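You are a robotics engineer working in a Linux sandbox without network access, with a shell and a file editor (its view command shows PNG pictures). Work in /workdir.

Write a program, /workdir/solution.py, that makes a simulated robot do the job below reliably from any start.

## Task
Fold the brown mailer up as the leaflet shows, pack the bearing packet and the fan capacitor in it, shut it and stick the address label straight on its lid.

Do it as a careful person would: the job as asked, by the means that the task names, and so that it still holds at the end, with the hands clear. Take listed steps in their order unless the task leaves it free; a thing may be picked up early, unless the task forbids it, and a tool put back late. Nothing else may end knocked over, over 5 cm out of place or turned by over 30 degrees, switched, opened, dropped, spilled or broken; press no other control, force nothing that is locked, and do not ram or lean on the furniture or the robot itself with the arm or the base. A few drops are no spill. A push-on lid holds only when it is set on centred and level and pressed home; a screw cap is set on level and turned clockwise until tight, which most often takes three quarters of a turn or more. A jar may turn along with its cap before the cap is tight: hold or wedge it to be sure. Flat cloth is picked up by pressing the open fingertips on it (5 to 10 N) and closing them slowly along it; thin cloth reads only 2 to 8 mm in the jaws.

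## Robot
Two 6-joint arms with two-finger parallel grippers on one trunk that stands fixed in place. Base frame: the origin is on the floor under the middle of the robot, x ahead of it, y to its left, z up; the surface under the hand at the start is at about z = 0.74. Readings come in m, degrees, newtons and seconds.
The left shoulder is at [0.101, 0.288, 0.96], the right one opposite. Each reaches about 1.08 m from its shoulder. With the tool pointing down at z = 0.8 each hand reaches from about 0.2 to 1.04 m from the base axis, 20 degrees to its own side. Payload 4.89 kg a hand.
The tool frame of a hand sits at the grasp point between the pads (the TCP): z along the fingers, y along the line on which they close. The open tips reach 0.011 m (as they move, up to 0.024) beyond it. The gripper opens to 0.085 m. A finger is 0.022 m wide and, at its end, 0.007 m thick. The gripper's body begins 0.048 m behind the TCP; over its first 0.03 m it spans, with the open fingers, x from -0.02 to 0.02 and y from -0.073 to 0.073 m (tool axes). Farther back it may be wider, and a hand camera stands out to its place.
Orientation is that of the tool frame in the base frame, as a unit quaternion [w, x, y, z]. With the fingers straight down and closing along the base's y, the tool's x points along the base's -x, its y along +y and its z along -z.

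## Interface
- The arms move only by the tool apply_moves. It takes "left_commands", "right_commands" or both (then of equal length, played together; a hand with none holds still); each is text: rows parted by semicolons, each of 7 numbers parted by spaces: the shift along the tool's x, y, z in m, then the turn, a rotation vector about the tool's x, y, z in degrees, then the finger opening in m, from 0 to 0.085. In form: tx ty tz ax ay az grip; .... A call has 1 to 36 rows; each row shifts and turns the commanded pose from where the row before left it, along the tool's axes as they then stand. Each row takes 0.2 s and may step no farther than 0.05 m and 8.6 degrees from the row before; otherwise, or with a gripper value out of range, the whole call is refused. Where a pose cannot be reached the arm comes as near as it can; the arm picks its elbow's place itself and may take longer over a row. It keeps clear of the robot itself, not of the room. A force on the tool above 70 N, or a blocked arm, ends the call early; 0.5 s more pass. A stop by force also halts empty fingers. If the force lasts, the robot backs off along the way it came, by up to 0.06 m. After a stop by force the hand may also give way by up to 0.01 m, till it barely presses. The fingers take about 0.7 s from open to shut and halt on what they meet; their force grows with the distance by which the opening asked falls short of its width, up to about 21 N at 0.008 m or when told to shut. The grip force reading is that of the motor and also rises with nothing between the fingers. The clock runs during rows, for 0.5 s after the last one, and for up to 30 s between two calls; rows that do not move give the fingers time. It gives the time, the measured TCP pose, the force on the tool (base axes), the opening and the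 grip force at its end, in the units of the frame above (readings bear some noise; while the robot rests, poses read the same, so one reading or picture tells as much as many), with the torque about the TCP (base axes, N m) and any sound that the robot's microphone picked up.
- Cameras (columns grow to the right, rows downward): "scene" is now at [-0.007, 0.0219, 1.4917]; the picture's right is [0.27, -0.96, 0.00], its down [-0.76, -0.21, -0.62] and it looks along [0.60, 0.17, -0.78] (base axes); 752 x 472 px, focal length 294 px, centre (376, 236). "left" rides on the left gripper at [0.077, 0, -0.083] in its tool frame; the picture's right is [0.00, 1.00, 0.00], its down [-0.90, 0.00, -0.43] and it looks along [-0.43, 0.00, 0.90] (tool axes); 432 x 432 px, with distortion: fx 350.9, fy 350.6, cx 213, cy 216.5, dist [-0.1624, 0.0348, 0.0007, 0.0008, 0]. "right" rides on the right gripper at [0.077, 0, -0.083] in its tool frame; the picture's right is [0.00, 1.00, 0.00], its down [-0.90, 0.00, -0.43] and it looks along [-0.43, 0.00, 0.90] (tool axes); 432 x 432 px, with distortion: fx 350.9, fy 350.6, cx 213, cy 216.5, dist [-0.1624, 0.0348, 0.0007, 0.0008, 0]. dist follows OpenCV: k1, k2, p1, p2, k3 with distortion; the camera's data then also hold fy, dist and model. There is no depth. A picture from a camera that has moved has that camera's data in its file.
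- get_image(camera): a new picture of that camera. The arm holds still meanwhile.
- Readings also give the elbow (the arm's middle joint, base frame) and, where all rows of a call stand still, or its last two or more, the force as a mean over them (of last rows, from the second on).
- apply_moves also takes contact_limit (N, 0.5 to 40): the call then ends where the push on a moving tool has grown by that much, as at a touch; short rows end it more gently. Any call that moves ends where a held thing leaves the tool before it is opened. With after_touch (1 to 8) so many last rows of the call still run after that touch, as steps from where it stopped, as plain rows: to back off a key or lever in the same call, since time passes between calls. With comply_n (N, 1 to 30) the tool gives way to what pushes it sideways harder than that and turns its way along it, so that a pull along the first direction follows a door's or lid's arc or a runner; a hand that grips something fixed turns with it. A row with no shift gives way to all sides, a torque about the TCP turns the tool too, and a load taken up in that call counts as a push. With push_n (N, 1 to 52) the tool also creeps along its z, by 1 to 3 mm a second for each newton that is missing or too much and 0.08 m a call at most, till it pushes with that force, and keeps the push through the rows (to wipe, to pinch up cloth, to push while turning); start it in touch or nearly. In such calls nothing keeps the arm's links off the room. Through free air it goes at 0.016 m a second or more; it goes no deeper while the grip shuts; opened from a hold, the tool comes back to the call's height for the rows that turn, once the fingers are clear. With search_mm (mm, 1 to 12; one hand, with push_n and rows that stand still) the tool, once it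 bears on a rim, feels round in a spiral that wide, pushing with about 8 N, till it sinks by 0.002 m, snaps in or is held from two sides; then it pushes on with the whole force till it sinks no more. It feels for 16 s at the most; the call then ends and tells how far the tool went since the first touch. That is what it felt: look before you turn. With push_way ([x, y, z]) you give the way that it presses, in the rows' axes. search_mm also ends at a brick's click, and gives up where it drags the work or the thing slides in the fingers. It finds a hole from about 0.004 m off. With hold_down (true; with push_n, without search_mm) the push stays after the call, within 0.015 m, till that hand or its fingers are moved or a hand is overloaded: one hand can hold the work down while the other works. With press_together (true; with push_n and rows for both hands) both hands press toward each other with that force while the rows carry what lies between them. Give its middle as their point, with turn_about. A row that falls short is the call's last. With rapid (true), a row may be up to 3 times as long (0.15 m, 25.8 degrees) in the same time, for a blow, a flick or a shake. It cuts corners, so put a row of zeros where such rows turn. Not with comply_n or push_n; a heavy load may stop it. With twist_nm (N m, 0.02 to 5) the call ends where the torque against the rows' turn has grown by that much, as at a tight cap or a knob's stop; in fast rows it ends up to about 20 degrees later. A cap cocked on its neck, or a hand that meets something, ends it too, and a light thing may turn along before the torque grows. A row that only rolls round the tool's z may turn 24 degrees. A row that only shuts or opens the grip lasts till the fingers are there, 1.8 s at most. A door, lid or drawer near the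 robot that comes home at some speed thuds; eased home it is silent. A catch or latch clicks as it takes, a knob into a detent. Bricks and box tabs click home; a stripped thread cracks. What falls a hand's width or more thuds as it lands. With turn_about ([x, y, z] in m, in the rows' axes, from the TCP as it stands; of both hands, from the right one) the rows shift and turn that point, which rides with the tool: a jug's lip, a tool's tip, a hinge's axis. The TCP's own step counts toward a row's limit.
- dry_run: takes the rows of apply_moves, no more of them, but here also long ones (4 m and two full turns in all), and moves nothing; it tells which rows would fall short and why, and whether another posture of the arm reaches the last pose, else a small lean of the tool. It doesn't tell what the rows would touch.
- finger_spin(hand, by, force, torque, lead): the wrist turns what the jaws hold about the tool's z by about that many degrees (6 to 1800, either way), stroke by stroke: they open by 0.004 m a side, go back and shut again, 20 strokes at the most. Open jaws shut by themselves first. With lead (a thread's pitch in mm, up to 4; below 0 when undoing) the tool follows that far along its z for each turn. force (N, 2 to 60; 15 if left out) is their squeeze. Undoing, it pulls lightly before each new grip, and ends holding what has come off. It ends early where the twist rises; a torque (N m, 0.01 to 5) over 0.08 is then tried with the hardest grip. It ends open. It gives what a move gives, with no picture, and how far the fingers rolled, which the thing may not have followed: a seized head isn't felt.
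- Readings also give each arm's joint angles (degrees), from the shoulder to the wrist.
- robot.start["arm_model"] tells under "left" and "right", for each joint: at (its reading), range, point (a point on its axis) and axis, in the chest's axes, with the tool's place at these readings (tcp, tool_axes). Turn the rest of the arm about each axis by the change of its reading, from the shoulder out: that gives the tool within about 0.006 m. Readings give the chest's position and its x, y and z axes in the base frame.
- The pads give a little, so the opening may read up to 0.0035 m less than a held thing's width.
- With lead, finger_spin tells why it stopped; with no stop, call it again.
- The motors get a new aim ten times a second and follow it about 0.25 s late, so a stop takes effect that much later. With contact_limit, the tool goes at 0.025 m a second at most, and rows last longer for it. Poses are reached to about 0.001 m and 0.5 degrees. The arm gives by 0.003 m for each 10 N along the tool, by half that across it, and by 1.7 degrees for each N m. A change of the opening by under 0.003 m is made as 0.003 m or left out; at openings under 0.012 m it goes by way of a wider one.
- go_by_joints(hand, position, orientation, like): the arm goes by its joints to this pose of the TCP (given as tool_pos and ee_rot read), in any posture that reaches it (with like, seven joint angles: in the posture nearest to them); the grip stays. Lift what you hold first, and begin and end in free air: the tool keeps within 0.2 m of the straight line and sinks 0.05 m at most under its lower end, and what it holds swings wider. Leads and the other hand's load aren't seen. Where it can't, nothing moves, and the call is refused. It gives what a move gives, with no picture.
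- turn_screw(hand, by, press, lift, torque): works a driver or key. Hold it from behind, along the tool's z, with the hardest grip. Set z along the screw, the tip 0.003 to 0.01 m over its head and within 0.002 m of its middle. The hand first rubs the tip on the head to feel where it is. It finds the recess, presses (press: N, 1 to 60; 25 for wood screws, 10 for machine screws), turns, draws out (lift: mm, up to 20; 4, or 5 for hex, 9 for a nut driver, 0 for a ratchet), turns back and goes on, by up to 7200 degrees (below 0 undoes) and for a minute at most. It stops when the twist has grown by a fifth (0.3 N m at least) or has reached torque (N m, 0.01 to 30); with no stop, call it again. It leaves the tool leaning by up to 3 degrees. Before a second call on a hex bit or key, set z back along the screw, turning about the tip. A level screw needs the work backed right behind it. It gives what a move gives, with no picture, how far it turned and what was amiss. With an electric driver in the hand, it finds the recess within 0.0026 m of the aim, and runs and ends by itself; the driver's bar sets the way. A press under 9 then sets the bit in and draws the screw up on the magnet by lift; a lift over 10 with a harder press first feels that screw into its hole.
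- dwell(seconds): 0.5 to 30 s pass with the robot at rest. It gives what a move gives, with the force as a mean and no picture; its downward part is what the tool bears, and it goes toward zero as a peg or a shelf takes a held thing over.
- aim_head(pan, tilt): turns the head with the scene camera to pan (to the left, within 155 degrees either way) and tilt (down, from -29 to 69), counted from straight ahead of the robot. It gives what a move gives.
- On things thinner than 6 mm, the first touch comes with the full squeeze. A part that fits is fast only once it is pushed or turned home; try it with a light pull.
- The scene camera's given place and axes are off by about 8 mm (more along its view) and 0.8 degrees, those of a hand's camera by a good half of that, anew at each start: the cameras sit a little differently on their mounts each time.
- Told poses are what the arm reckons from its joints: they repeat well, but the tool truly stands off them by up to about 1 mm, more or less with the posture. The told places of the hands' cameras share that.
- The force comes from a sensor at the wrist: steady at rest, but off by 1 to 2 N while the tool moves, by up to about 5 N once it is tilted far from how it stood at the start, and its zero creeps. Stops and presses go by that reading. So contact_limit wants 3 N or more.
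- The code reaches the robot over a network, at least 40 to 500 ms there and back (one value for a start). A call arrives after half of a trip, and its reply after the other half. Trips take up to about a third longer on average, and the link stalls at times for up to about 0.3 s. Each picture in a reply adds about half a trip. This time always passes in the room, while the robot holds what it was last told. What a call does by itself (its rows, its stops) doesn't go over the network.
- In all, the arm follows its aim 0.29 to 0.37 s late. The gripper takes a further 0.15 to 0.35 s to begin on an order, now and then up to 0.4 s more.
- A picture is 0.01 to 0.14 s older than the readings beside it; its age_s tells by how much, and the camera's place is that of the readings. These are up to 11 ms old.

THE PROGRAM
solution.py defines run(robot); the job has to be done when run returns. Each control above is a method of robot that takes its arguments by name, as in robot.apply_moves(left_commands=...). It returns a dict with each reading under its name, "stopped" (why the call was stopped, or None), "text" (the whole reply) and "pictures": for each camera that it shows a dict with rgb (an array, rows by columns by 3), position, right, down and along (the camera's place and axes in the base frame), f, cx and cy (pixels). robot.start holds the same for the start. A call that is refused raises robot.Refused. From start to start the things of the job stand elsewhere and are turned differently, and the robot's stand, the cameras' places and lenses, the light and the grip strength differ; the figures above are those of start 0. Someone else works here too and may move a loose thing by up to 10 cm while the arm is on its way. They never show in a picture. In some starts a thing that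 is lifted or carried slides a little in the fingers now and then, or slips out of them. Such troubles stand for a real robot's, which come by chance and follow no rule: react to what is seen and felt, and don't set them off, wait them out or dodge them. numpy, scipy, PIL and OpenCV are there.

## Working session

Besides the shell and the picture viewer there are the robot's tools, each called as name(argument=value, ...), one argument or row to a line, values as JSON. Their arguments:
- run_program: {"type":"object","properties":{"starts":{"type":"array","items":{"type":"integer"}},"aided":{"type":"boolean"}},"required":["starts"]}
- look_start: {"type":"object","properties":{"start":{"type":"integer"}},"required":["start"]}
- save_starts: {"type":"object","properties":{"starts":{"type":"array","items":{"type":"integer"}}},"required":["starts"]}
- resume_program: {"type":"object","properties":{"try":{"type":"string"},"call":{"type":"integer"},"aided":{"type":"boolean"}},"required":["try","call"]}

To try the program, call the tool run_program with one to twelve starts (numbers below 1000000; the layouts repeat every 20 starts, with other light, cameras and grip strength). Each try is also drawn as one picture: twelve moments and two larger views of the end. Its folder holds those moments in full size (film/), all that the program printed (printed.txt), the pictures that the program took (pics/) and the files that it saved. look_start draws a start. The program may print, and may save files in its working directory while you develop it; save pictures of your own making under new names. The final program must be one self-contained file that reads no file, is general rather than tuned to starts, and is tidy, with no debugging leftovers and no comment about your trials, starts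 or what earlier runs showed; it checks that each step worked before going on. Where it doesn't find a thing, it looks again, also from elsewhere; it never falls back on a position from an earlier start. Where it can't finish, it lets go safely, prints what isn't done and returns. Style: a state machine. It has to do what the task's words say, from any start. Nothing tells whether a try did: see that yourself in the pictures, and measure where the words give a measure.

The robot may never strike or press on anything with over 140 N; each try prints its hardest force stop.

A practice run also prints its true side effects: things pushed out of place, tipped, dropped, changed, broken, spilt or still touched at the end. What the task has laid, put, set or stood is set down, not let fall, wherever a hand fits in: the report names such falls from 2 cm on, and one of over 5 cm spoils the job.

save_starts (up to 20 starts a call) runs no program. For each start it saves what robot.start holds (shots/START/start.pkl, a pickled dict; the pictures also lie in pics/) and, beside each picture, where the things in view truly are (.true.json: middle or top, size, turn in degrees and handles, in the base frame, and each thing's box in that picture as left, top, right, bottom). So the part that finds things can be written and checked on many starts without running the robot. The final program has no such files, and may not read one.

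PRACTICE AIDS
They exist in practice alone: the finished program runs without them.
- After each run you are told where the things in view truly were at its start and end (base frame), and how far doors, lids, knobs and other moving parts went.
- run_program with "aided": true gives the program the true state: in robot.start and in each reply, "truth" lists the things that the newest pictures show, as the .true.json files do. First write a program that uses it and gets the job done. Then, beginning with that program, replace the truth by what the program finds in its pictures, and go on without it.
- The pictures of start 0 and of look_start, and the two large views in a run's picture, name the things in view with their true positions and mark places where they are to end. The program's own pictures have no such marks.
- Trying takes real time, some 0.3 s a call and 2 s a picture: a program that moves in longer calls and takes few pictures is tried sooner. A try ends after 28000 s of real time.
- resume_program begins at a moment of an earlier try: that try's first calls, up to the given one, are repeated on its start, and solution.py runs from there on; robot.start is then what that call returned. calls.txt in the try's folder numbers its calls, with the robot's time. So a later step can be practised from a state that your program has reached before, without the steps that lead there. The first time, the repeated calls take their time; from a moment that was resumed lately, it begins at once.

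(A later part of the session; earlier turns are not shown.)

```bash
cd /workdir; cat runs/109_start151/printed.txt; ls runs/109_start147/pics | head -100; grep -n "" runs/109_start147/calls.txt | cut -c1-200 | sed -n 100,260p
```

```text
fold_side_wall: the side wall jams
fold_side_wall: the side wall jams
Gave up at 'fold_side_wall'. Not done: folding, packing the bearing packet, packing the fan capacitor, shutting, labelling.
000_left.json
000_left.png
000_right.json
000_right.png
000_scene.json
000_scene.png
002_scene.json
002_scene.png
004_left.json
004_left.png
005_right.json
005_right.png
008_left.json
008_left.png
009_right.json
009_right.png
011_left.json
011_left.png
012_right.json
012_right.png
015_scene.json
015_scene.png
016_left.json
016_left.png
017_right.json
017_right.png
019_right.json
019_right.png
022_scene.json
022_scene.png
023_left.json
023_left.png
024_right.json
024_right.png
026_left.json
026_left.png
029_left.json
029_left.png
045_scene.json
045_scene.png
046_left.json
046_left.png
047_right.json
047_right.png
049_left.json
049_left.png
052_left.json
052_left.png
068_scene.json
068_scene.png
069_left.json
069_left.png
070_right.json
070_right.png
072_scene.json
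072_scene.png
073_left.json
073_left.png
074_right.json
074_right.png
087_scene.json
087_scene.png
088_left.json
088_left.png
089_right.json
089_right.png
091_scene.json
091_scene.png
092_left.json
092_left.png
093_right.json
093_right.png
115_scene.json
115_scene.png
116_left.json
116_left.png
117_right.json
117_right.png
146_scene.json
146_scene.png
147_left.json
147_left.png
148_right.json
148_right.png
164_scene.json
164_scene.png
165_left.json
165_left.png
166_right.json
166_right.png
189_scene.json
189_scene.png
190_left.json
190_left.png
191_right.json
191_right.png
213_scene.json
213_scene.png
214_left.json
214_left.png
100:100 152.9 s apply_moves
101:101 154.3 s apply_moves
102:102 157.8 s apply_moves
103:103 159.3 s apply_moves
104:104 163.2 s apply_moves
105:105 166.4 s apply_moves
106:106 167.9 s apply_moves
107:107 169.6 s apply_moves
108:108 175.4 s apply_moves
109:109 176.9 s apply_moves
110:110 180.2 s apply_moves
111:111 181.7 s apply_moves
112:112 183.3 s apply_moves
113:113 188.6 s apply_moves
114:114 192.8 s apply_moves
115:115 196.3 s apply_moves
116:116 204.9 s dwell
117:117 212.9 s apply_moves
118:118 213.9 s apply_moves
119:119 215.2 s apply_moves
120:120 216.9 s apply_moves
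121:121 223.0 s apply_moves
122:122 223.1 s get_image
123:123 223.2 s get_image
124:124 223.2 s get_image
125:125 227.6 s apply_moves
126:126 229.3 s apply_moves
127:127 231.1 s apply_moves
128:128 232.6 s apply_moves
129:129 234.3 s apply_moves
130:130 235.8 s apply_moves
131:131 239.1 s apply_moves
132:132 243.5 s apply_moves
133:133 246.0 s apply_moves
134:134 254.6 s dwell
135:135 260.1 s apply_moves
136:136 261.6 s apply_moves
137:137 266.9 s apply_moves
138:138 266.9 s get_image
139:139 267.0 s get_image
140:140 267.1 s get_image
141:141 271.6 s apply_moves
142:142 273.3 s apply_moves
143:143 274.8 s apply_moves
144:144 276.4 s apply_moves
145:145 276.5 s dry_run
146:146 279.0 s apply_moves
147:147 282.1 s apply_moves
148:148 284.0 s apply_moves
149:149 288.5 s dwell
150:150 290.8 s apply_moves
151:151 292.1 s apply_moves
152:152 294.9 s apply_moves
153:153 298.0 s apply_moves
154:154 299.9 s apply_moves
155:155 304.5 s dwell
156:156 306.7 s apply_moves
157:157 308.0 s apply_moves
158:158 309.7 s apply_moves
159:159 315.6 s apply_moves
160:160 315.7 s get_image
161:161 315.8 s get_image
162:162 315.8 s get_image
163:163 320.2 s apply_moves
164:164 321.8 s apply_moves
165:165 323.3 s apply_moves
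166:166 325.0 s apply_moves
167:167 325.0 s dry_run
168:168 326.9 s apply_moves
169:169 329.9 s apply_moves
170:170 331.8 s apply_moves
171:171 336.3 s dwell
172:172 338.6 s apply_moves
173:173 340.7 s apply_moves
174:174 343.6 s apply_moves
175:175 346.7 s apply_moves
176:176 348.6 s apply_moves
177:177 353.1 s dwell
178:178 355.4 s apply_moves
179:179 356.6 s apply_moves
180:180 358.3 s apply_moves
181:181 364.3 s apply_moves
182:182 364.3 s get_image
183:183 364.4 s get_image
184:184 364.5 s get_image
185:185 369.2 s apply_moves
186:186 370.9 s apply_moves
187:187 372.3 s apply_moves
188:188 374.0 s apply_moves
189:189 375.4 s apply_moves
190:190 377.9 s apply_moves
191:191 379.0 s apply_moves
192:192 383.2 s apply_moves
193:193 385.3 s apply_moves
194:194 390.0 s apply_moves
195:195 391.8 s apply_moves
196:196 394.1 s apply_moves
197:197 395.3 s apply_moves
198:198 397.6 s apply_moves
199:199 399.8 s apply_moves
200:200 404.5 s apply_moves
201:201 407.5 s apply_moves
202:202 408.7 s apply_moves
203:203 412.8 s apply_moves
204:204 417.6 s apply_moves
205:205 417.6 s get_image
206:206 417.7 s get_image
207:207 417.8 s get_image
208:208 422.5 s apply_moves
209:209 425.2 s apply_moves
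210:210 428.6 s apply_moves
211:211 431.1 s apply_moves
212:212 436.2 s apply_moves
213:213 437.4 s apply_moves
214:214 441.3 s apply_moves
215:215 441.4 s get_image
216:216 441.5 s get_image
217:217 441.5 s get_image
218:218 446.0 s apply_moves
219:219 447.6 s apply_moves
220:220 449.1 s apply_moves
221:221 450.8 s apply_moves
222:222 452.1 s apply_moves
223:223 454.5 s apply_moves
224:224 455.6 s apply_moves
225:225 460.8 s apply_moves
226:226 462.9 s apply_moves
227:227 468.2 s apply_moves
228:228 470.8 s apply_moves
229:229 473.1 s apply_moves
230:230 476.1 s apply_moves
231:231 477.9 s apply_moves
232:232 480.7 s apply_moves
233:233 482.9 s apply_moves
234:234 487.6 s apply_moves
235:235 492.6 s apply_moves
236:236 493.8 s apply_moves
237:237 497.9 s apply_moves
238:238 502.6 s apply_moves
239:239 502.7 s get_image
240:240 502.8 s get_image
241:241 502.9 s get_image
242:242 507.6 s apply_moves
243:243 510.3 s apply_moves
244:244 513.6 s apply_moves
245:245 516.1 s apply_moves
246:246 521.1 s apply_moves
247:247 522.4 s apply_moves
248:248 526.3 s apply_moves
249:249 526.3 s get_image
250:250 526.4 s get_image
251:251 526.5 s get_image
252:252 530.9 s apply_moves
253:253 532.6 s apply_moves
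254:254 534.1 s apply_moves
255:255 535.8 s apply_moves
256:256 537.0 s apply_moves
257:257 539.5 s apply_moves
258:258 540.6 s apply_moves
259:259 545.7 s apply_moves
260:260 547.8 s apply_moves
```

View /workdir/runs/109_start147/film.png

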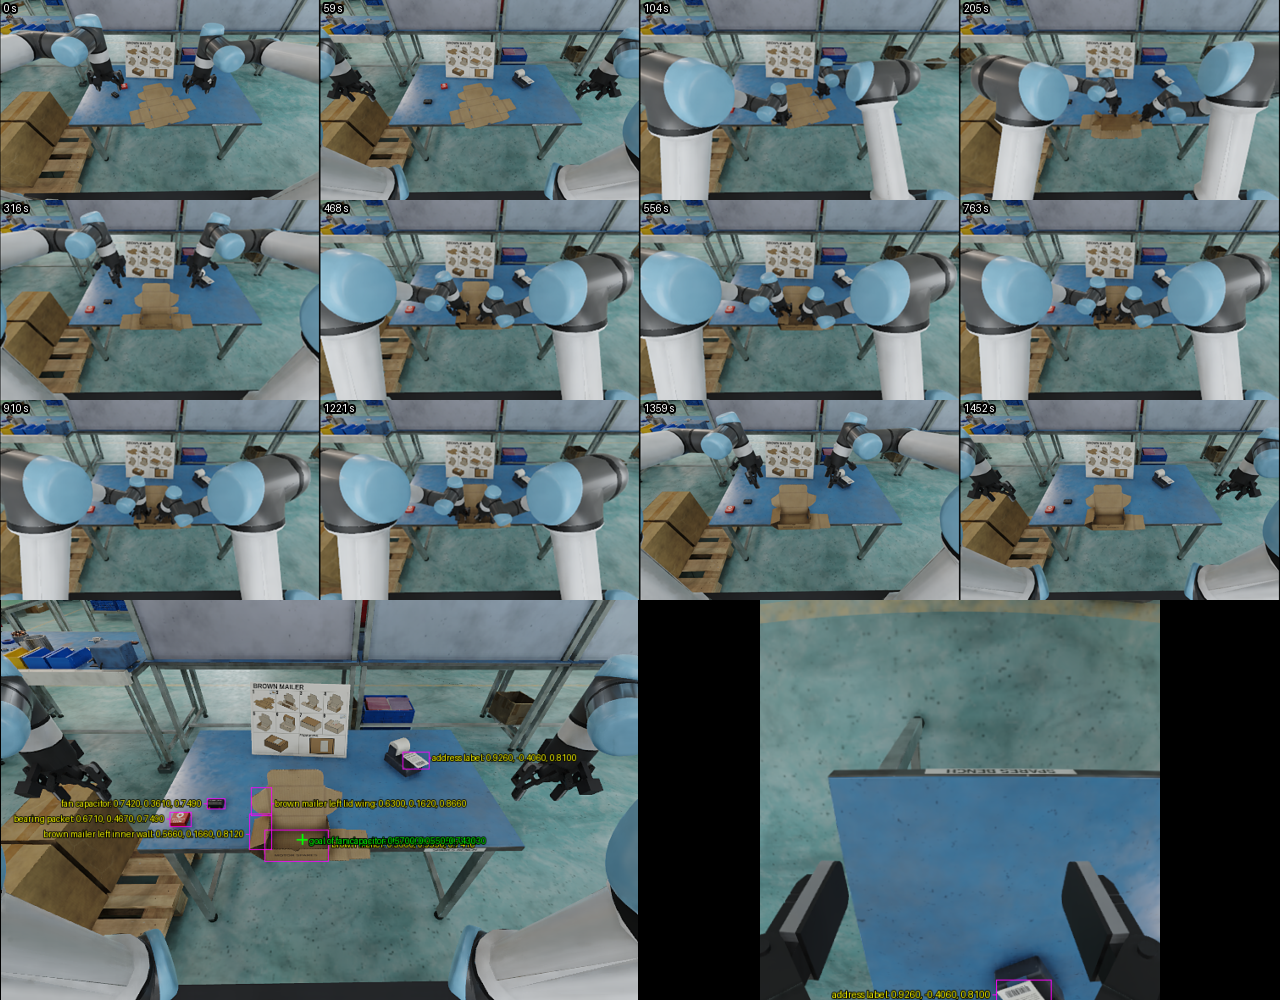

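run_program(
  starts=[],
)

```text
refused: 1 to 12 whole numbers below 1000000
```

```bash
cd /workdir; cat dev/m.py; cat dev/off.py; sed -n 1,330p dev/src/e_job.py
```

```text
import sys,cv2,numpy as np,glob
# montage: m.py run scale cols names...
run=sorted(glob.glob(f'/workdir/runs/{sys.argv[1]}*'))[0] if sys.argv[1]!='last' else sorted(glob.glob('/workdir/runs/*'))[-1]
sc=float(sys.argv[2]);cols=int(sys.argv[3]);ims=[]
for n in sys.argv[4:]:
    flip=not n.endswith('!'); n=n.rstrip('!')
    for f in sorted(glob.glob(f'{run}/{n}.png')):
        im=cv2.imread(f)
        if im.shape[1]==432 and flip: im=im[::-1,::-1]
        im=cv2.resize(im,None,fx=sc,fy=sc,interpolation=cv2.INTER_CUBIC if sc>1 else cv2.INTER_AREA)
        cv2.putText(im,f.split('/')[-1][:-4],(4,16),0,0.55,(0,255,255),1); ims.append(im)
H=max(i.shape[0] for i in ims);W=max(i.shape[1] for i in ims)
rows=(len(ims)+cols-1)//cols;out=np.zeros((rows*H,cols*W,3),np.uint8)
for k,i in enumerate(ims): out[k//cols*H:k//cols*H+i.shape[0],k%cols*W:k%cols*W+i.shape[1]]=i
cv2.imwrite('/workdir/dev/v.png',out)
import glob,pickle,sys,time
import os
if os.path.exists("/workdir/dev/v.png"): os.remove("/workdir/dev/v.png")
exec(''.join(open(f).read() for f in sorted(glob.glob('/workdir/dev/src/*.py'))))
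np.set_printoptions(precision=1,suppress=True,linewidth=170)
_GN={}
def gains(d):
    if d not in _GN:
        fs=sorted(glob.glob(f'{d}/p*.pkl'));L=[pickle.load(open(f,'rb')) for f in fs[:9]];G={c:np.ones(3) for c in CAMERAS}
        if L[0][4]=='survey':
            S=[l for l in L if l[4]=='survey'];T={}
            for l in S: T.update(l[2])
            if 'brown mailer' in T: st=tr(T,'brown mailer')
            else: st=calib([View(l[1],np.zeros(7),np.ones(3)) for l in S],{})
            G={c:colour_gain([View(l[1],np.zeros(7),np.ones(3)) for l in S if l[0]==c],st) for c in CAMERAS}
        _GN[d]=G
    return _GN[d]
def load(run,pat='p*',mounts=None,fn_=None):
    d=f'/workdir/runs/{run}' if os.path.isdir(f'/workdir/runs/{run}') else sorted(glob.glob(f'/workdir/runs/{run}*'))[0];out=[]
    for f in sorted(glob.glob(f'{d}/{pat}.pkl')):
        c,p,T,m,fn=pickle.load(open(f,'rb'))
        if fn_ and fn not in fn_: continue
        v=View(p,m if mounts is None else mounts[c],gains(d)[c]);v.run=run;v.name,v.T,v.fn,v.file=c,T,fn,f[-9:-4];out.append(v)
    return out
def tr(T,n):
    t=T[n];return dict(x=1000*t['centre'][0],y=1000*t['centre'][1],yaw=t['yaw']+(90 if n=='brown mailer' else 0))
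def calib(views,mounts):
    st=search(MAILER,views[:1],{"x":650,"y":0,"yaw":0},grid(300,450,25),np.arange(0,360,10),18)
    st=search(MAILER,views[:1],st,grid(24,24,6),np.arange(-9,10,3),7)
    return fit(MAILER,views,st,PLACE_SPREAD,(30,20,12,8,5,4,3,3),[(m,SCENE_CAMERA_ERROR if c=='scene' else HAND_CAMERA_ERROR) for c,m in mounts.items()])
def fresh(): return {c:np.zeros(7) for c in('scene','left','right')}
def ortho(v,fr,ur,vr,z,res):
    U,V=np.meshgrid(np.arange(ur[1],ur[0],-res),np.arange(vr[1],vr[0],-res),indexing='ij')
    m=v.project(fr.point(np.stack([U,V,0*U+z],-1))).astype(np.float32)
    return cv2.remap(v.rgb,m[...,0],m[...,1],cv2.INTER_CUBIC).clip(0,255).astype(np.uint8)[:,:,::-1].copy()
def draw(v,shape,st,sc=2,reach=3):
    im=cv2.resize(v.rgb.clip(0,255).astype(np.uint8)[:,:,::-1],None,fx=sc,fy=sc,interpolation=cv2.INTER_CUBIC)
    o=v.outline(shape,st);e=v.edges(shape.colour,o.pixels,o.normals,reach)
    for p,x in zip(o.pixels,e): cv2.circle(im,tuple(int(k) for k in (p+.5)*sc),1,(0,0,255) if np.isnan(x) else (0,255,0) if abs(x)<1.5 else (0,255,255),-1)
    return im if v.name=='scene' else im[::-1,::-1].copy()
def show(ims,cols):
    H=max(i.shape[0] for i in ims);W=max(i.shape[1] for i in ims);out=np.zeros(((len(ims)+cols-1)//cols*H,cols*W,3),np.uint8)
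    for k,i in enumerate(ims): out[k//cols*H:k//cols*H+i.shape[0],k%cols*W:k%cols*W+i.shape[1]]=i
    cv2.imwrite('/workdir/dev/v.png',out)
_SH={'front wall':'front','back wall':'back','lid':'lid','tuck flap':'tuck'}
for _s,_n in((1,'left'),(-1,'right')): _SH.update({_n+' outer wall':('outer',_s),_n+' wall top':('top',_s),_n+' inner wall':('inner',_s),_n+' front ear':('front ear',_s),_n+' back ear':('back ear',_s),_n+' lid wing':('wing',_s)})
def truestate(T):
    return {**tr(T,'brown mailer'),**{_SH[k[13:]]:t['now'] for k,t in T.items() if k[13:] in _SH and 'now' in t}}
import json
def pics(run,names,state):
    d=pickle.load(open(state,'rb'))[0];out=[]
    for n in names:
        p=json.load(open(f'/workdir/runs/{run}/pics/{n}.json'));p['rgb']=cv2.imread(f'/workdir/runs/{run}/pics/{n}.png')[:,:,::-1]
        c=n.split('_')[1];v=View(p,d['mounts'][c],d['gains'][c]);v.name=c;out.append(v)
    return out,d


# ---------------------------------------------------------------- the job

BASE = Frame()
CAMERAS = ("scene", "left", "right")
HAND_CAMERA_ERROR = (4, 4, 5, 0.5, 0.5, 0.5, 0.5)
SCENE_CAMERA_ERROR = (8, 8, 12, 0.8, 0.8, 0.8, 0.5)
PLACE_SPREAD = {"x": 20, "y": 20, "yaw": 10}
GRIP_HEIGHT, CARRY_HEIGHT = 8.0, 85.0
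LABEL_HEIGHT, LABEL_PLACE = 70.0, -21.0
PINCHES = [(turn, dip) for dip in (30, 45, 55) for turn in (0, 15, 28)] + [(40, 45), (40, 55)]
EARS = [(name, side) for side in SIDES for name in ("front ear", "back ear")]


def lid_point(slope, out, v=0.0, below=0.0):
    """A point `out` from the lid's hinge and `below` its plane, with the lid at a slope over the opening."""
    return LID_HINGE + vec(-out * cos(slope) - below * sin(slope), v, out * sin(slope) - below * cos(slope))


class Job:
    """A state machine. Each state is a method that returns the name of the next."""

    MOST_VISITS, MOST_TROUBLES = 12, 5

    def __init__(self, robot):
        self.arms = Arms(robot)
        self.mounts = {camera: np.zeros(7) for camera in CAMERAS}
        self.gains = {camera: np.ones(3) for camera in CAMERAS}
        chest = 1000 * np.array(robot.start["chest position"])
        self.shoulders = {side: chest + 1000 * np.array(robot.start["arm_model"][HAND[side]]["point"][0])
                          for side in SIDES}
        self.state = "survey"
        self.visits, self.troubles = Counter(), Counter()
        self.table = None
        self.site = None
        self.mailer = None
        self.goods = {}
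        self.locked = set()
        self.packed = set()
        self.astray, self.chances = None, 0
        self.label = None
        self.stationed = False
        self.pressed_home = False
        self.label_grip = None
        self.labelled = False

    def run(self):
        while self.state != "done":
            self.visits[self.state] += 1
            stuck = self.state != "inspect" and self.visits[self.state] > self.MOST_VISITS
            if stuck or self.troubles[self.state] >= self.MOST_TROUBLES:
                print(f"Gave up at '{self.state}'. Not done: {', '.join(self.left_to_do())}.")
                break
            try:
                self.state = getattr(self, self.state)()
            except (Trouble, ValueError) as trouble:
                print(f"{self.state}: {trouble}")
                self.troubles[self.state] += 1
                self.let_go()
                self.state = "inspect" if self.label else "survey"
        self.release_label()
        self.let_go()

    def left_to_do(self):
        parts = {"folding": len(self.locked) == 2, **{f"packing the {name}": name in self.packed for name in GOODS},
                 "shutting": self.is_shut(), "labelling": self.labelled}
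        return [part for part, done in parts.items() if not done]

    def let_go(self):
        """Frees the hands and takes them out of the way. One that pins the card down goes last."""
        arms = self.arms
        for side in sorted(SIDES, key=lambda side: arms.force(side)[2]):
            arms.resume_from_reading(side)
            try:
                if arms.width(side) > 1.5:
                    arms.move({side: [Pose(grip=min(arms.width(side) + 14, OPEN), rows=4)]})
                arms.rise([side], 30)
                self.stand_aside([side])
            except Trouble as trouble:
                print(f"letting go: {trouble}")

    # ------------------------------------------------------------ looking

    @property
    def frame(self):
        return Frame.of(self.mailer)

    @property
    def depth(self):
        """How far the middle of the mailer's bottom lies behind the table's edge."""
        return self.table.place_of(self.mailer)[0]

    def angle(self, hinge):
        return self.mailer.get(hinge, 0.0)

    def is_shut(self):
        return self.pressed_home and self.angle("tuck") > 65 and self.slope < 12

    def look(self, *cameras):
        return [View(self.arms.call("get_image", camera=camera)["pictures"][camera], self.mounts[camera],
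                     self.gains[camera]) for camera in cameras]

    def go_over(self, poses, slack=150):
        """Takes hands to poses by a way that leads over everything on the table."""
        height = TABLE + (275 if self.mailer and self.angle("back") > 10 and not self.is_shut() else 170)

        def aloft(side, point):
            shoulder = self.shoulders[side][:2]
            share = min(1, EASY_REACH / np.linalg.norm(point[:2] - shoulder))
            return point if point[2] > height - 5 else vec(*shoulder + share * (point[:2] - shoulder), height)

        self.arms.travel({side: [Pose(aloft(side, self.arms.point(side))), pose._replace(point=aloft(side, pose.point)),
                                 pose._replace(rows=2)] for side, pose in poses.items()}, slack=150)
        self.arms.check_places(poses, slack)

    def stretch(self, state):
        """How far a thing is from the shoulder of the hand that is nearest to it."""
        return np.linalg.norm((state["x"], state["y"]) - self.shoulders[self.nearest_hand(state)][:2])

    def stand_aside(self, sides=SIDES):
        self.go_over({side: tip(BASE, (480, side * 520, 290), lean(), OPEN) for side in sides})

    def descend(self, poses):
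        """Lowers open hands round something, and stops short if a fingertip comes down on it."""
        for side in poses:
            self.arms.resume_from_reading(side)
        self.arms.move({side: [pose] for side, pose in poses.items()}, step=4, contact_limit=8)

    def view_mailer(self, tilt=38):
        """Pictures of the mailer from the front and from both sides."""
        frame = Frame(self.mailer["x"], self.mailer["y"], self.table.yaw)
        self.go_over({side: gaze(frame, vec(15, 0, 50), 430, -side * 90, tilt) for side in SIDES})
        return self.look(*CAMERAS)

    def find_mailer(self, views):
        """Brings the mailer's place and angles up to date, also if it has been moved."""
        spreads = {**PLACE_SPREAD, **{hinge: 6 for hinge in MAILER.panels if abs(self.angle(hinge)) > 1}}
        if "back" in spreads:
            spreads.update(lid=10, tuck=6)
        if self.is_shut():
            spreads = PLACE_SPREAD
            self.mailer.update(front=90, back=90, lid=90, tuck=90)
        state = fit(MAILER, views, self.mailer, spreads)
        if agreement(MAILER, views, state) < 0.55:
            guess = search(MAILER, views, self.mailer, grid(140, 140, 10), np.arange(-45, 46, 5), 9)
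            state = max(state, fit(MAILER, views, guess, spreads), key=lambda each: agreement(MAILER, views, each))
        if max(agreement(MAILER, [view], state, 2.5) for view in views) < 0.45:
            raise Trouble("the mailer is not to be seen as expected")
        self.mailer = state

    def confirm_mailer(self):
        """A last look from where the hands are, before they go down to the mailer."""
        before = self.frame
        self.find_mailer(self.look(*CAMERAS))
        if np.abs(before.place_of(self.mailer)).max() > 12:
            raise Trouble("the mailer has been moved")

    def check_fold(self, angles):
        """Looks whether hinges have come to the expected angles, or only part of the way."""
        views = self.view_mailer()
        spreads = {**PLACE_SPREAD, **dict.fromkeys(angles, 10)}
        guesses = [{hinge: self.angle(hinge) + share * (angle - self.angle(hinge)) for hinge, angle in angles.items()}
                   for share in (1, 0.75, 0.5, 0)]
        states = [fit(MAILER, views, {**self.mailer, **guess}, spreads, (14, 10, 6, 4, 3)) for guess in guesses]
        scores = vec(*(coverage(MAILER, views, state) for state in states))
        scores[0] += 0.2 * np.ptp(scores)
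        self.mailer = states[scores.argmax()]
        self.find_mailer(views)
        return self.next_step()

    def find_good(self, name):
        """Spots a good on the table; unless the head's camera shows it plainly, the hands' cameras look too."""
        shape, views = GOODS[name].shape, self.look("scene")
        for side, across in itertools.product(SIDES, (150, 450)):
            if spot(shape, views, self.table):
                break
            self.stand_aside([-side])
            self.go_over({side: gaze(self.table, vec(200, side * across, 0), 520, 0, 15)})
            views += self.look(HAND[side], "scene")
        state = spot(shape, views, self.table, likeness=0.12)
        if state is None:
            raise Trouble(f"the {name} is not to be seen")
        self.goods[name] = state

    def find_label(self):
        """Looks for the label where it was last seen, and else on all that stands on the table."""
        if self.label and self.look_for_label(self.label):
            return
        islands = sorted(self.survey_site().islands(), key=lambda state: np.hypot(state["x"], state["y"]))
        if not any(self.look_for_label(state) for state in islands if np.hypot(state["x"], state["y"]) < 1100):
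            raise Trouble("the label is not to be seen")

    def look_for_label(self, near):
        """Tells whether the label lies near a place. Its u points away from its free end, which faces the robot."""
        side = self.nearest_hand(near)
        self.go_over({side: gaze(Frame(near["x"], near["y"]), LABEL_HEIGHT * UP, 330, 0, 25)})
        views = self.look(HAND[side])
        state = search(LABEL, views, {**near, "z": LABEL_HEIGHT}, grid(120, 120, 5), np.arange(0, 180, 6), 4)
        state = fit(LABEL, views, state, PLACE_SPREAD)
        if agreement(LABEL, views, state, 2) < 0.5:
            return False
        self.label = {**state, "yaw": wrap(state["yaw"], 180)}
        return True

    def survey_site(self):
        self.stand_aside()
        views = self.look(*CAMERAS)
        self.find_mailer(views[:1])
        for name in GOODS.keys() - self.packed:
            state = spot(GOODS[name].shape, views, self.table)
            if state:
                self.goods[name] = fit(GOODS[name].shape, views, state, PLACE_SPREAD, (4, 3, 3))
            else:
                self.find_good(name)
        return Site(self.table, views, self.mailer, {name: self.goods[name] for name in GOODS.keys() - self.packed})

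    # ------------------------------------------------------------ states: finding the way

    def survey(self):
        """Finds the blank, sets the cameras right by it, and finds the table's edge."""
        self.stand_aside()
        if self.visits["survey"] > 1:
            self.arms.call("aim_head", pan=20 * (-1) ** self.visits["survey"], tilt=50)
        views = self.look("scene")
        state = search(MAILER, views, BASE.state(650), grid(300, 450, 25), np.arange(0, 360, 10), 18)
        state = search(MAILER, views, state, grid(24, 24, 6), np.arange(-9, 10, 3), 7)
        middle = Frame(*Frame.of(state).point(BALANCE * ALONG)[:2])
        for outward, distance, yaw, tilt in ((170, 380, 60, 5), (130, 330, 0, 15), (0, 480, -75, 25)):
            self.go_over({side: gaze(middle, vec(-30, side * outward, 0), distance, side * yaw, tilt)
                          for side in SIDES})
            views += self.look("left", "right")
        errors = []
        for camera, mount in self.mounts.items():
            mount[:] = 0
            errors.append((mount, SCENE_CAMERA_ERROR if camera == "scene" else HAND_CAMERA_ERROR))
        state = fit(MAILER, views, state, PLACE_SPREAD, (30, 20, 12, 8, 5, 4, 3, 3), errors)
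        if agreement(MAILER, views, state) < 0.55:
            raise Trouble("the blank is not to be seen")
        edge = search(TABLE_EDGE, views[:1], middle.state(-170), grid(200, 0, 4), np.arange(-20, 21), 8)
        edge = fit(TABLE_EDGE, views, edge, {"x": 20, "yaw": 5})
        if agreement(TABLE_EDGE, views, edge) < 0.3:
            raise Trouble("the table's edge is not to be seen")
        for camera, mount in self.mounts.items():
            self.gains[camera] *= colour_gain([view for view in views if view.mount is mount], state)
        self.mailer = state
        self.table = Frame.of(edge)
        self.find_label()
        return "bring_to_edge"

    def inspect(self):
        try:
            self.find_mailer(self.view_mailer())
        except Trouble:
            self.stand_aside()
            views = self.look("scene")
            self.mailer = search(MAILER, views, self.mailer, grid(300, 400, 16), np.arange(-60, 61, 10), 12)
            self.find_mailer(views)
            self.find_mailer(self.view_mailer())
        return self.next_step()

    def next_step(self):
        """The first step of the job that is not yet done."""
        if len(self.locked) < 2:
            return self.next_fold()
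        if self.slope > 70 and (self.depth < BOX_DEPTH - 15 or len(self.packed) == len(GOODS) and not self.stationed):
            return "move_box"
        if len(self.packed) < len(GOODS):
            return "pack"
        if not self.is_shut():
            return "shut_lid" if self.slope < 62 else "fold_wings"
        if not self.labelled:
            return "lay_label" if self.label_grip else "peel_label"
        return "press_label"

    def next_fold(self):
        """The next step toward the tray. A wall that later folds build on is bent again only if it has sunk far."""
        off, skew = self.depth - OVERHANG_DEPTH, abs(wrap(self.mailer["yaw"] - self.table.yaw))
        if self.angle("back") < 10 and not (-5 < off < 3 and skew < 1.2):
            return "bring_to_edge"
        if not (-16 < off < 20 and skew < 8):
            return "square_up"
        if not self.locked:
            if self.angle("back") < (79 if self.angle("front") < 30 else 60):
                return "fold_back_wall"
            if self.angle("front") < (79 if max(map(self.angle, EARS)) < 30 else 60):
                return "fold_front_wall"
            if min(map(self.angle, EARS)) < 65:
                return "fold_ears"
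        return "fold_side_wall" if self.flap_depth < self.flap_limit else "square_up"

    @property
    def open_side(self):
        return RIGHT if LEFT in self.locked else LEFT

    @property
    def flap_depth(self):
        """How far the middle of the next side flap's end lies behind the table's edge."""
        return self.table.local(self.frame.point(self.open_side * 230 * ACROSS))[0]

    @property
    def flap_limit(self):
        """The depth up to which a finger fits under the flap's corner. A failed try makes it stricter."""
        return 28.5 - 4 * min(self.troubles["fold_side_wall"], 2)

    # ------------------------------------------------------------ states: sliding the blank to the edge

    def bring_to_edge(self):
        """Slides the blank, a stroke at a time, till it juts over the edge with its lid away from it."""
        site = self.site = self.survey_site()
        u, v, yaw = self.table.place_of(self.mailer)
        pushable = abs(yaw) < 15 and CORNER[1] * abs(sin(yaw)) - 4 < u - OVERHANG_DEPTH < 115
        handy = [name for name, state in site.goods.items()
                 if self.stretch(state) < EASY_REACH and not self.is_on_blank(state)]
        roomy = len(handy) == len(site.goods) and folding_room(site, handy, vec(v))[0] > 0
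        if pushable and roomy and abs(self.mailer["y"] - 40) < 175:
            goal = np.linspace((u, v, yaw), (OVERHANG_DEPTH - PLAY, v, 0), 12)
            self.slide(PUSH, [self.table.state(*place) for place in goal])
            return "inspect"
        for count in range(len(handy), -1, -1):
            for staying in itertools.combinations(handy, count):
                strokes = plan_slide(site, self.mailer, staying, self.shoulders)
                if strokes and count < len(site.goods):
                    self.park(min(site.goods.keys() - staying, key=lambda name: site.goods[name]["x"]), site, strokes)
                elif strokes:
                    self.slide(*strokes[0])
                if strokes:
                    return "bring_to_edge"
        raise Trouble("there is no room to turn the blank")
```

```bash
cd /workdir; ls runs/109_start151/pics | grep scene.png | tr '\n' ' '; grep -n "get_image\|dwell" runs/109_start151/calls.txt | cut -d: -f2 | tr '\n' ';' | cut -c1-3000; cat dev/hook.py; cat dev/mk
```

```text
000_scene.png 002_scene.png 015_scene.png 022_scene.png 027_scene.png 047_scene.png 051_scene.png 077_scene.png 1112_scene.png 111_scene.png 1141_scene.png 1170_scene.png 1227_scene.png 1237_scene.png 130_scene.png 155_scene.png 1585_scene.png 1612_scene.png 180_scene.png 210_scene.png 235_scene.png 245_scene.png 274_scene.png 305_scene.png 335_scene.png 345_scene.png 369_scene.png 379_scene.png 2 3.6 s get_image;4 7.9 s get_image;5 8.2 s get_image;7 12.0 s get_image;8 12.4 s get_image;10 16.4 s get_image;11 16.7 s get_image;13 21.4 s get_image;14 21.8 s get_image;15 22.2 s get_image;17 26.2 s get_image;19 30.7 s get_image;20 31.0 s get_image;21 31.4 s get_image;23 36.8 s get_image;24 37.1 s get_image;25 37.5 s get_image;39 61.8 s get_image;40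 62.1 s get_image;41 62.5 s get_image;43 66.7 s get_image;44 67.1 s get_image;45 67.4 s get_image;64 96.8 s get_image;65 97.1 s get_image;66 97.5 s get_image;83 157.7 s dwell;89 177.6 s get_image;90 177.9 s get_image;91 178.3 s get_image;101 210.9 s dwell;105 222.2 s get_image;106 222.6 s get_image;107 223.0 s get_image;116 245.0 s dwell;122 261.9 s dwell;127 273.9 s get_image;128 274.2 s get_image;129 274.6 s get_image;138 297.6 s dwell;144 315.3 s dwell;149 327.3 s get_image;150 327.7 s get_image;151 328.0 s get_image;176 403.8 s get_image;177 404.1 s get_image;178 404.5 s get_image;199 464.7 s get_image;200 465.1 s get_image;201 465.4 s get_image;209 489.4 s get_image;210 489.8 s get_image;211 490.1 s get_image;235 630.4 s get_image;236 630.8 s get_image;237 631.1 s get_image;263 774.9 s get_image;264 775.3 s get_image;265 775.6 s get_image;291 918.1 s get_image;292 918.4 s get_image;293 918.8 s get_image;301 943.3 s get_image;302 943.6 s get_image;303 944.0 s get_image;324 1000.0 s get_image;325 1000.3 s get_image;326 1000.7 s get_image;334 1024.5 s get_image;335 1024.8 s get_image;336 1025.2 s get_image;1053 2242.5 s get_image;1054 2242.9 s get_image;1055 2243.2 s get_image;1081 2386.6 s get_image;1082 2386.9 s get_image;1083 2387.3 s get_image;1109 2531.5 s get_image;1110 2531.9 s get_image;1111 2532.2 s get_image;1165 2717.7 s get_image;1166 2718.0 s get_image;1167 2718.4 s get_image;1175 2742.9 s get_image;1176 2743.3 s get_image;1177 2743.7 s get_image;1519 3371.9 s get_image;1520 3372.3 s get_image;1521 3372.6 s get_image;1546 3511.2 s get_image;1547 3511.6 s get_image;1548 3512.0 s get_image;


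# ================================================================ DEV HOOK
import pickle, sys, os, traceback
_SH={'front wall':'F','back wall':'B','lid':'lid','tuck flap':'tuck','left outer wall':'Lo','left wall top':'Lt','left inner wall':'Li','right outer wall':'Ro','right wall top':'Rt','right inner wall':'Ri','left front ear':'eLF','right front ear':'eRF','left back ear':'eLB','right back ear':'eRB','left lid wing':'wL','right lid wing':'wR'}
_KEY={'F':'front','B':'back','lid':'lid','tuck':'tuck'}
for _s,_n in((1,'L'),(-1,'R')): _KEY.update({_n+'o':('outer',_s),_n+'t':('top',_s),_n+'i':('inner',_s),'e'+_n+'F':('front ear',_s),'e'+_n+'B':('back ear',_s),'w'+_n:('wing',_s)})
class _D: n=0;job=None;T={};last={};pics=0
def _log(*a):
    with open('log.txt','a') as f: print(*a,file=f)
def _f(v,n=0): return ','.join(f'{x:.{n}f}' for x in v)
def _truth(name):
    t=_D.T.get(name)
    return None if t is None else dict(x=1000*t['centre'][0],y=1000*t['centre'][1],z=1000*t['centre'][2]-740,yaw=t['yaw'],tilt=t.get('tilt',0))
def _tang(): return {_SH[k[13:]]:t['now'] for k,t in _D.T.items() if k[13:] in _SH and 'now' in t}
_call0=Arms.call
def _call(self,control,**a):
    r=_call0(self,control,**a);_D.n+=1
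    for t in r.get('truth') or []: _D.T[t['name']]=t
    st=[f for f in traceback.extract_stack()[:-1] if f.name not in('call','move','travel','wait','look','rise','bear_down','go_over','touch','descend','carry','confirm_mailer','<listcomp>','_call')]
    o=f"#{_D.n} [{self.reading['clock']:.0f}] {st[-1].name}:{st[-1].lineno}"
    if control=='dry_run': _log(o,'dry',r['text'][:80]);return r
    if control=='get_image':
        c=a['camera'];p=r['pictures'][c];_D.pics+=1
        pickle.dump((c,p,dict(_D.T),_D.job.mounts[c].copy(),st[-1].name),open(f'p{_D.n:04d}.pkl','wb'));cv2.imwrite(f'p{_D.n:04d}.png',p['rgb'][:,:,::-1])
        _log(o,'pic',c);return r
    fr=Frame.of(_D.job.mailer) if _D.job.mailer else BASE
    for s in SIDES:
        F=self.force(s)@fr.axes
        if HAND[s]+'_commands' in a or np.linalg.norm(F)>5:
            P=self.pose(s);o+=f" {HAND[s][0]}:{_f(fr.local(P.point+P.axes[:,2]*finger_length(max(P.grip,0))),1)} F={_f(F)}"+(f" w={P.grip:.1f}" if P.grip>0.3 else '')
    if r['stopped']: o+=' STOP '+r['stopped'][:70]
    if r.get('heard'): o+=' HEARD '+r['heard']
    if 'out of reach' in r['text'] or 'short' in r['text']: o+=' SHORT '+' '.join(l for l in r['text'].split('\n') if 'out of reach' in l or 'short' in l)[:160]
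    ch=[]
    for k,v in _tang().items():
        if abs(v-_D.last.get(k,0))>1.5: ch.append(f'{k}={v:.0f}');_D.last[k]=v
    for n in('brown mailer','bearing packet','fan capacitor','label feeder','address label'):
        t=_truth(n)
        if t:
            v=vec(t['x'],t['y'],t['z'],t['yaw'],t['tilt'])
            if n not in _D.last or np.abs(v-_D.last[n]).max()>1.5: ch.append(f"{n.split()[-1]}@{_f(v)}");_D.last[n]=v
    _log(o+(' | '+' '.join(ch) if ch else ''))
    with open('texts.txt','a') as f: print(o,'\n',r['text'],file=f)
    return r
Arms.call=_call
_init0=Job.__init__
def _init(self,robot):
    _init0(self,robot);_D.job=self
    for t in robot.start.get('truth') or []: _D.T[t['name']]=t
Job.__init__=_init

def _err(st):
    t=_truth('brown mailer');A=_tang()
    if t is None or not st: return ''
    return 'err '+_f((st['x']-t['x'],st['y']-t['y'],wrap(st['yaw']-t['yaw']-90)),1)+' '+' '.join(f"{k}={st.get(_KEY[k],0):.0f}/{A[k]:.0f}" for k in _KEY if k in A and abs(st.get(_KEY[k],0)-A[k])>2.5)
_fm0=Job.find_mailer
def _fm(self,views):
    try: _fm0(self,views)
    finally: _log(f'   SEEN agree={agreement(MAILER,views,self.mailer):.2f} depth={self.depth:.1f} y={self.mailer["y"]:.0f} yaw={self.mailer["yaw"]:.1f}',_err(self.mailer) or ' '.join(f"{k}={self.mailer[v]:.0f}" for k,v in _KEY.items() if v in self.mailer))
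Job.find_mailer=_fm
def _seen(fn,get):
    f0=getattr(Job,fn)
    def f(self,*a,**k):
        try: return f0(self,*a,**k)
        finally:
            n,st,off=get(self,*a);t=_truth(n)
            if st: _log(f'   SEEN {fn} {n}',_f((st['x'],st['y'],st['yaw']),1),'err '+_f((st['x']-t['x'],st['y']-t['y'],wrap(st['yaw']-t['yaw']-off,90)),1) if t and fn!='pick' else '')
    setattr(Job,fn,f)
_seen('find_label',lambda j:('address label',j.label,90))
_seen('look_closely',lambda j,s,n:(n,j.goods.get(n),0))
_seen('pick',lambda j,s,n:(n,j.goods.get(n),0))
_h0=Job.look_at_held_label
def _h(self,s,t):
    r=_h0(self,s,t);_log('   SEEN held label',r);return r
Job.look_at_held_label=_h
_k0=Job.find_stuck_label
def _k(self):
    r=_k0(self);t=_truth('address label');m=_truth('brown mailer')
    _log('   SEEN stuck label',_f(self.frame.place_of(r),1),'true '+_f(Frame(m['x'],m['y'],m['yaw']+90).place_of({**t,'yaw':t['yaw']+90}),1) if t else '');return r
Job.find_stuck_label=_k
_RESUME=None
def _wrapstate(name):
    f0=getattr(Job,name)
    def f(self):
        self.visits[name]-=1
        pickle.dump(({k:(v and v.state() if k=='table' else v and v.standing if k=='site' else v) for k,v in vars(self).items() if k!='arms'},{s:tuple(p) for s,p in self.arms.aim.items()},self.arms.reading,_D.n,_D.T),open(f'state_{_D.n:04d}_{name}.pk','wb'))
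        self.visits[name]+=1
        _log(f'STATE {name} call {_D.n}')
        try: return f0(self)
        except Trouble as t: _log('TROUBLE',name,t);raise
    setattr(Job,name,f)
for _n in('survey','inspect','bring_to_edge','fold_back_wall','fold_front_wall','fold_ears','fold_side_wall','square_up','retrieve','move_box','pack','fold_wings','shut_lid','peel_label','lay_label','press_label'):
    if hasattr(Job,_n): _wrapstate(_n)
def _site(j,standing):
    if standing is None: return None
    s=Site.__new__(Site);s.frame,s.goods,s.standing=j.table,{},standing;return s
def run(robot):
    if _RESUME:
        d,aim,rd,_D.n,T=pickle.load(open(_RESUME,'rb'))
        robot.start={**rd,**robot.start}
        j=Job(robot);vars(j).update(d);j.table=d['table'] and Frame.of(d['table']);j.site=_site(j,d.get('site'));j.arms.aim={s:Pose(*p) for s,p in aim.items()};_D.T={**T,**_D.T}
    else: j=Job(robot)
    if 'experiment' in globals():
        for s in SIDES: j.arms.aim[s]=j.arms.pose(s)
        _D.n=globals().get('CALL',_D.n)
        return experiment(j)
    j.run();_log('END',j.state,dict(j.visits),'troubles',dict(j.troubles),'calls',_D.n,'pics',_D.pics)
#!/bin/bash
# mk [clean|resume-state-file [experiment.py]]: builds solution.py
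cd /workdir; cat dev/src/*.py > solution.py
if [ "$1" != clean ]; then cat dev/hook.py >> solution.py; [ -n "$1" ] && echo "_RESUME='$(realpath $1)'" >> solution.py; [ -n "$2" ] && cat $2 >> solution.py; fi
python3 -m pyflakes solution.py 2>/dev/null | head; python3 -c "exec(open('/workdir/solution.py').read())"
```

```bash
cd /workdir; dev/mk; python3 dev/m.py 109_start147 1.0 4 ../109_start147/pics/116_left ../109_start147/pics/117_right ../109_start147/pics/147_left ../109_start147/pics/148_right ../109_start151/pics/112_left ../109_start151/pics/113_right ../109_start151/pics/131_left ../109_start151/pics/132_right; ls runs/109_start151/pics | grep png | tr '\n' ' '
```

```text
000_left.png 000_right.png 000_scene.png 002_scene.png 004_left.png 005_right.png 008_left.png 009_right.png 011_left.png 012_right.png 015_scene.png 016_left.png 017_right.png 019_right.png 022_scene.png 023_left.png 024_right.png 027_scene.png 028_left.png 029_right.png 047_scene.png 048_left.png 049_right.png 051_scene.png 052_left.png 053_right.png 077_scene.png 078_left.png 079_right.png 1112_scene.png 1113_left.png 1114_right.png 111_scene.png 112_left.png 113_right.png 1141_scene.png 1142_left.png 1143_right.png 1170_scene.png 1171_left.png 1172_right.png 1227_scene.png 1228_left.png 1229_right.png 1237_scene.png 1238_left.png 1239_right.png 130_scene.png 131_left.png 132_right.png 155_scene.png 156_left.png 157_right.png 1585_scene.png 1586_left.png 1587_right.png 1612_scene.png 1613_left.png 1614_right.png 180_scene.png 181_left.png 182_right.png 210_scene.png 211_left.png 212_right.png 235_scene.png 236_left.png 237_right.png 245_scene.png 246_left.png 247_right.png 274_scene.png 275_left.png 276_right.png 305_scene.png 306_left.png 307_right.png 335_scene.png 336_left.png 337_right.png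 345_scene.png 346_left.png 347_right.png 369_scene.png 370_left.png 371_right.png 379_scene.png 380_left.png 381_right.png 
```

run_program(
  starts=[147,151],
  aided=true,
)

```text
start 147: the program ran to its end; ended at 891 s after 454 calls; force stops 0; side effects: none; picture: runs/110_start147/film.png
truly, at the start (base frame, m): brown mailer middle [0.665, -0.043, 0.741], turned -73.0 degrees; bearing packet middle [0.923, 0.271, 0.749], turned -76.0 degrees; brown mailer inside top [0.669, -0.042, 0.743], turned -73.0 degrees; fan capacitor middle [0.816, 0.325, 0.749], turned 50.0 degrees; address label middle [0.926, -0.406, 0.81], turned -61.0 degrees; brown mailer right front ear middle [0.612, -0.186, 0.741], turned to -0.0 degrees (shut 90.0, open 0.0); brown mailer front wall middle [0.576, -0.069, 0.741], turned to 0.0 degrees (shut 90.0, open 0.0); brown mailer right outer wall middle [0.702, -0.168, 0.741], turned to 0.0 degrees (shut 90.0, open 0.0); brown mailer left inner wall middle [0.609, 0.148, 0.741], turned to 0.0 degrees (shut 90.0, open 0.0); brown mailer right wall top middle [0.712, -0.201, 0.741], turned to 0.0 degrees (shut 90.0, open 0.0); brown mailer left wall top middle [0.618, 0.115, 0.741], turned to 0.0 degrees (shut 90.0, open 0.0); brown mailer right inner wall middle [0.722, -0.234, 0.741], turned to 0.0 degrees (shut 90.0, open 0.0); brown mailer left front ear middle [0.543, 0.048, 0.741], turned to -0.0 degrees (shut 90.0, open 0.0); brown mailer left outer wall middle [0.628, 0.082, 0.741], turned to 0.0 degrees (shut 90.0, open 0.0); brown mailer right back ear middle [0.788, -0.134, 0.741], turned to 0.0 degrees (shut 90.0, open 0.0); brown mailer left back ear middle [0.718, 0.1, 0.741], turned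 to 0.0 degrees (shut 90.0, open 0.0)
truly, at the end (base frame, m): address label middle [0.637, 0.064, 0.804], turned -90.0 degrees; brown mailer left wall top middle [0.64, 0.183, 0.805], turned to 83.0 degrees (shut 90.0, open 0.0)
truly, parts that move: brown mailer right front ear turns from 90 (shut) to 0 (open) degrees: -0 at the start, -31.4 to 141.9 on the way, 89.5 at the end; brown mailer front wall turns from 90 (shut) to 0 (open) degrees: 0 at the start, -0.6 to 147.8 on the way, 89.4 at the end; brown mailer right outer wall turns from 90 (shut) to 0 (open) degrees: 0 at the start, -0.2 to 90.3 on the way, 89.6 at the end; brown mailer left inner wall turns from 90 (shut) to 0 (open) degrees: 0 at the start, 0 to 100.3 on the way, 96.3 at the end; brown mailer right wall top turns from 90 (shut) to 0 (open) degrees: 0 at the start, 0 to 98.4 on the way, 82.6 at the end; brown mailer left wall top turns from 90 (shut) to 0 (open) degrees: 0 at the start, 0 to 96.4 on the way, 83 at the end; brown mailer right inner wall turns from 90 (shut) to 0 (open) degrees: 0 at the start, 0 to 101 on the way, 96.7 at the end; brown mailer left front ear turns from 90 (shut) to 0 (open) degrees: -0 at the start, -31.4 to 145.5 on the way, 89.5 at the end
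bring_to_edge: the bearing packet is not in the fingers

start 151: the program ran to its end; ended at 855 s after 389 calls; force stops 0; side effects: none; picture: runs/110_start151/film.png
truly, at the start (base frame, m): brown mailer middle [0.603, 0.013, 0.741], turned -73.0 degrees; bearing packet middle [0.604, 0.372, 0.749], turned -109.0 degrees; brown mailer inside top [0.606, 0.014, 0.743], turned -73.0 degrees; fan capacitor middle [0.642, 0.256, 0.749], turned -84.0 degrees; address label middle [0.807, -0.191, 0.81], turned -68.0 degrees; brown mailer right front ear middle [0.55, -0.13, 0.741], turned to -0.0 degrees (shut 90.0, open 0.0); brown mailer right outer wall middle [0.64, -0.112, 0.741], turned to 0.0 degrees (shut 90.0, open 0.0); brown mailer front wall middle [0.514, -0.013, 0.741], turned to 0.0 degrees (shut 90.0, open 0.0); brown mailer right wall top middle [0.65, -0.145, 0.741], turned to 0.0 degrees (shut 90.0, open 0.0); brown mailer right inner wall middle [0.659, -0.178, 0.741], turned to 0.0 degrees (shut 90.0, open 0.0); brown mailer right back ear middle [0.725, -0.078, 0.741], turned to 0.0 degrees (shut 90.0, open 0.0); brown mailer back wall middle [0.692, 0.04, 0.741], turned to -0.0 degrees (shut 90.0, open 0.0); brown mailer left inner wall middle [0.546, 0.204, 0.741], turned to 0.0 degrees (shut 90.0, open 0.0); brown mailer left front ear middle [0.48, 0.104, 0.741], turned to -0.0 degrees (shut 90.0, open 0.0); brown mailer left back ear middle [0.656, 0.156, 0.741], turned to 0.0 degrees (shut 90.0, open 0.0); brown mailer left wall top middle [0.556, 0.171, 0.741], turned to 0.0 degrees (shut 90.0, open 0.0)
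truly, at the end (base frame, m): address label middle [0.552, 0.064, 0.804], turned -90.0 degrees; brown mailer left wall top middle [0.55, 0.182, 0.805], turned to 82.6 degrees (shut 90.0, open 0.0); brown mailer left outer wall middle [0.55, 0.185, 0.773], turned to 89.6 degrees (shut 90.0, open 0.0); brown mailer left inner wall middle [0.55, 0.178, 0.774], turned to 96.7 degrees (shut 90.0, open 0.0); brown mailer left lid wing middle [0.551, 0.174, 0.779], turned to 89.0 degrees (shut 90.0, open 0.0)
truly, parts that move: brown mailer right front ear turns from 90 (shut) to 0 (open) degrees: -0 at the start, -35 to 142.6 on the way, 89.5 at the end; brown mailer right outer wall turns from 90 (shut) to 0 (open) degrees: 0 at the start, -0.2 to 90.1 on the way, 89.6 at the end; brown mailer front wall turns from 90 (shut) to 0 (open) degrees: 0 at the start, -1.5 to 148.6 on the way, 89.4 at the end; brown mailer right wall top turns from 90 (shut) to 0 (open) degrees: 0 at the start, 0 to 98.7 on the way, 82.5 at the end; brown mailer right inner wall turns from 90 (shut) to 0 (open) degrees: 0 at the start, 0 to 99.1 on the way, 96.8 at the end; brown mailer right back ear turns from 90 (shut) to 0 (open) degrees: 0 at the start, -29.4 to 141.8 on the way, 89.6 at the end; brown mailer back wall turns from 90 (shut) to 0 (open) degrees: -0 at the start, -0.5 to 148.5 on the way, 90.8 at the end; brown mailer left inner wall turns from 90 (shut) to 0 (open) degrees: 0 at the start, 0 to 101.2 on the way, 96.7 at the end
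```

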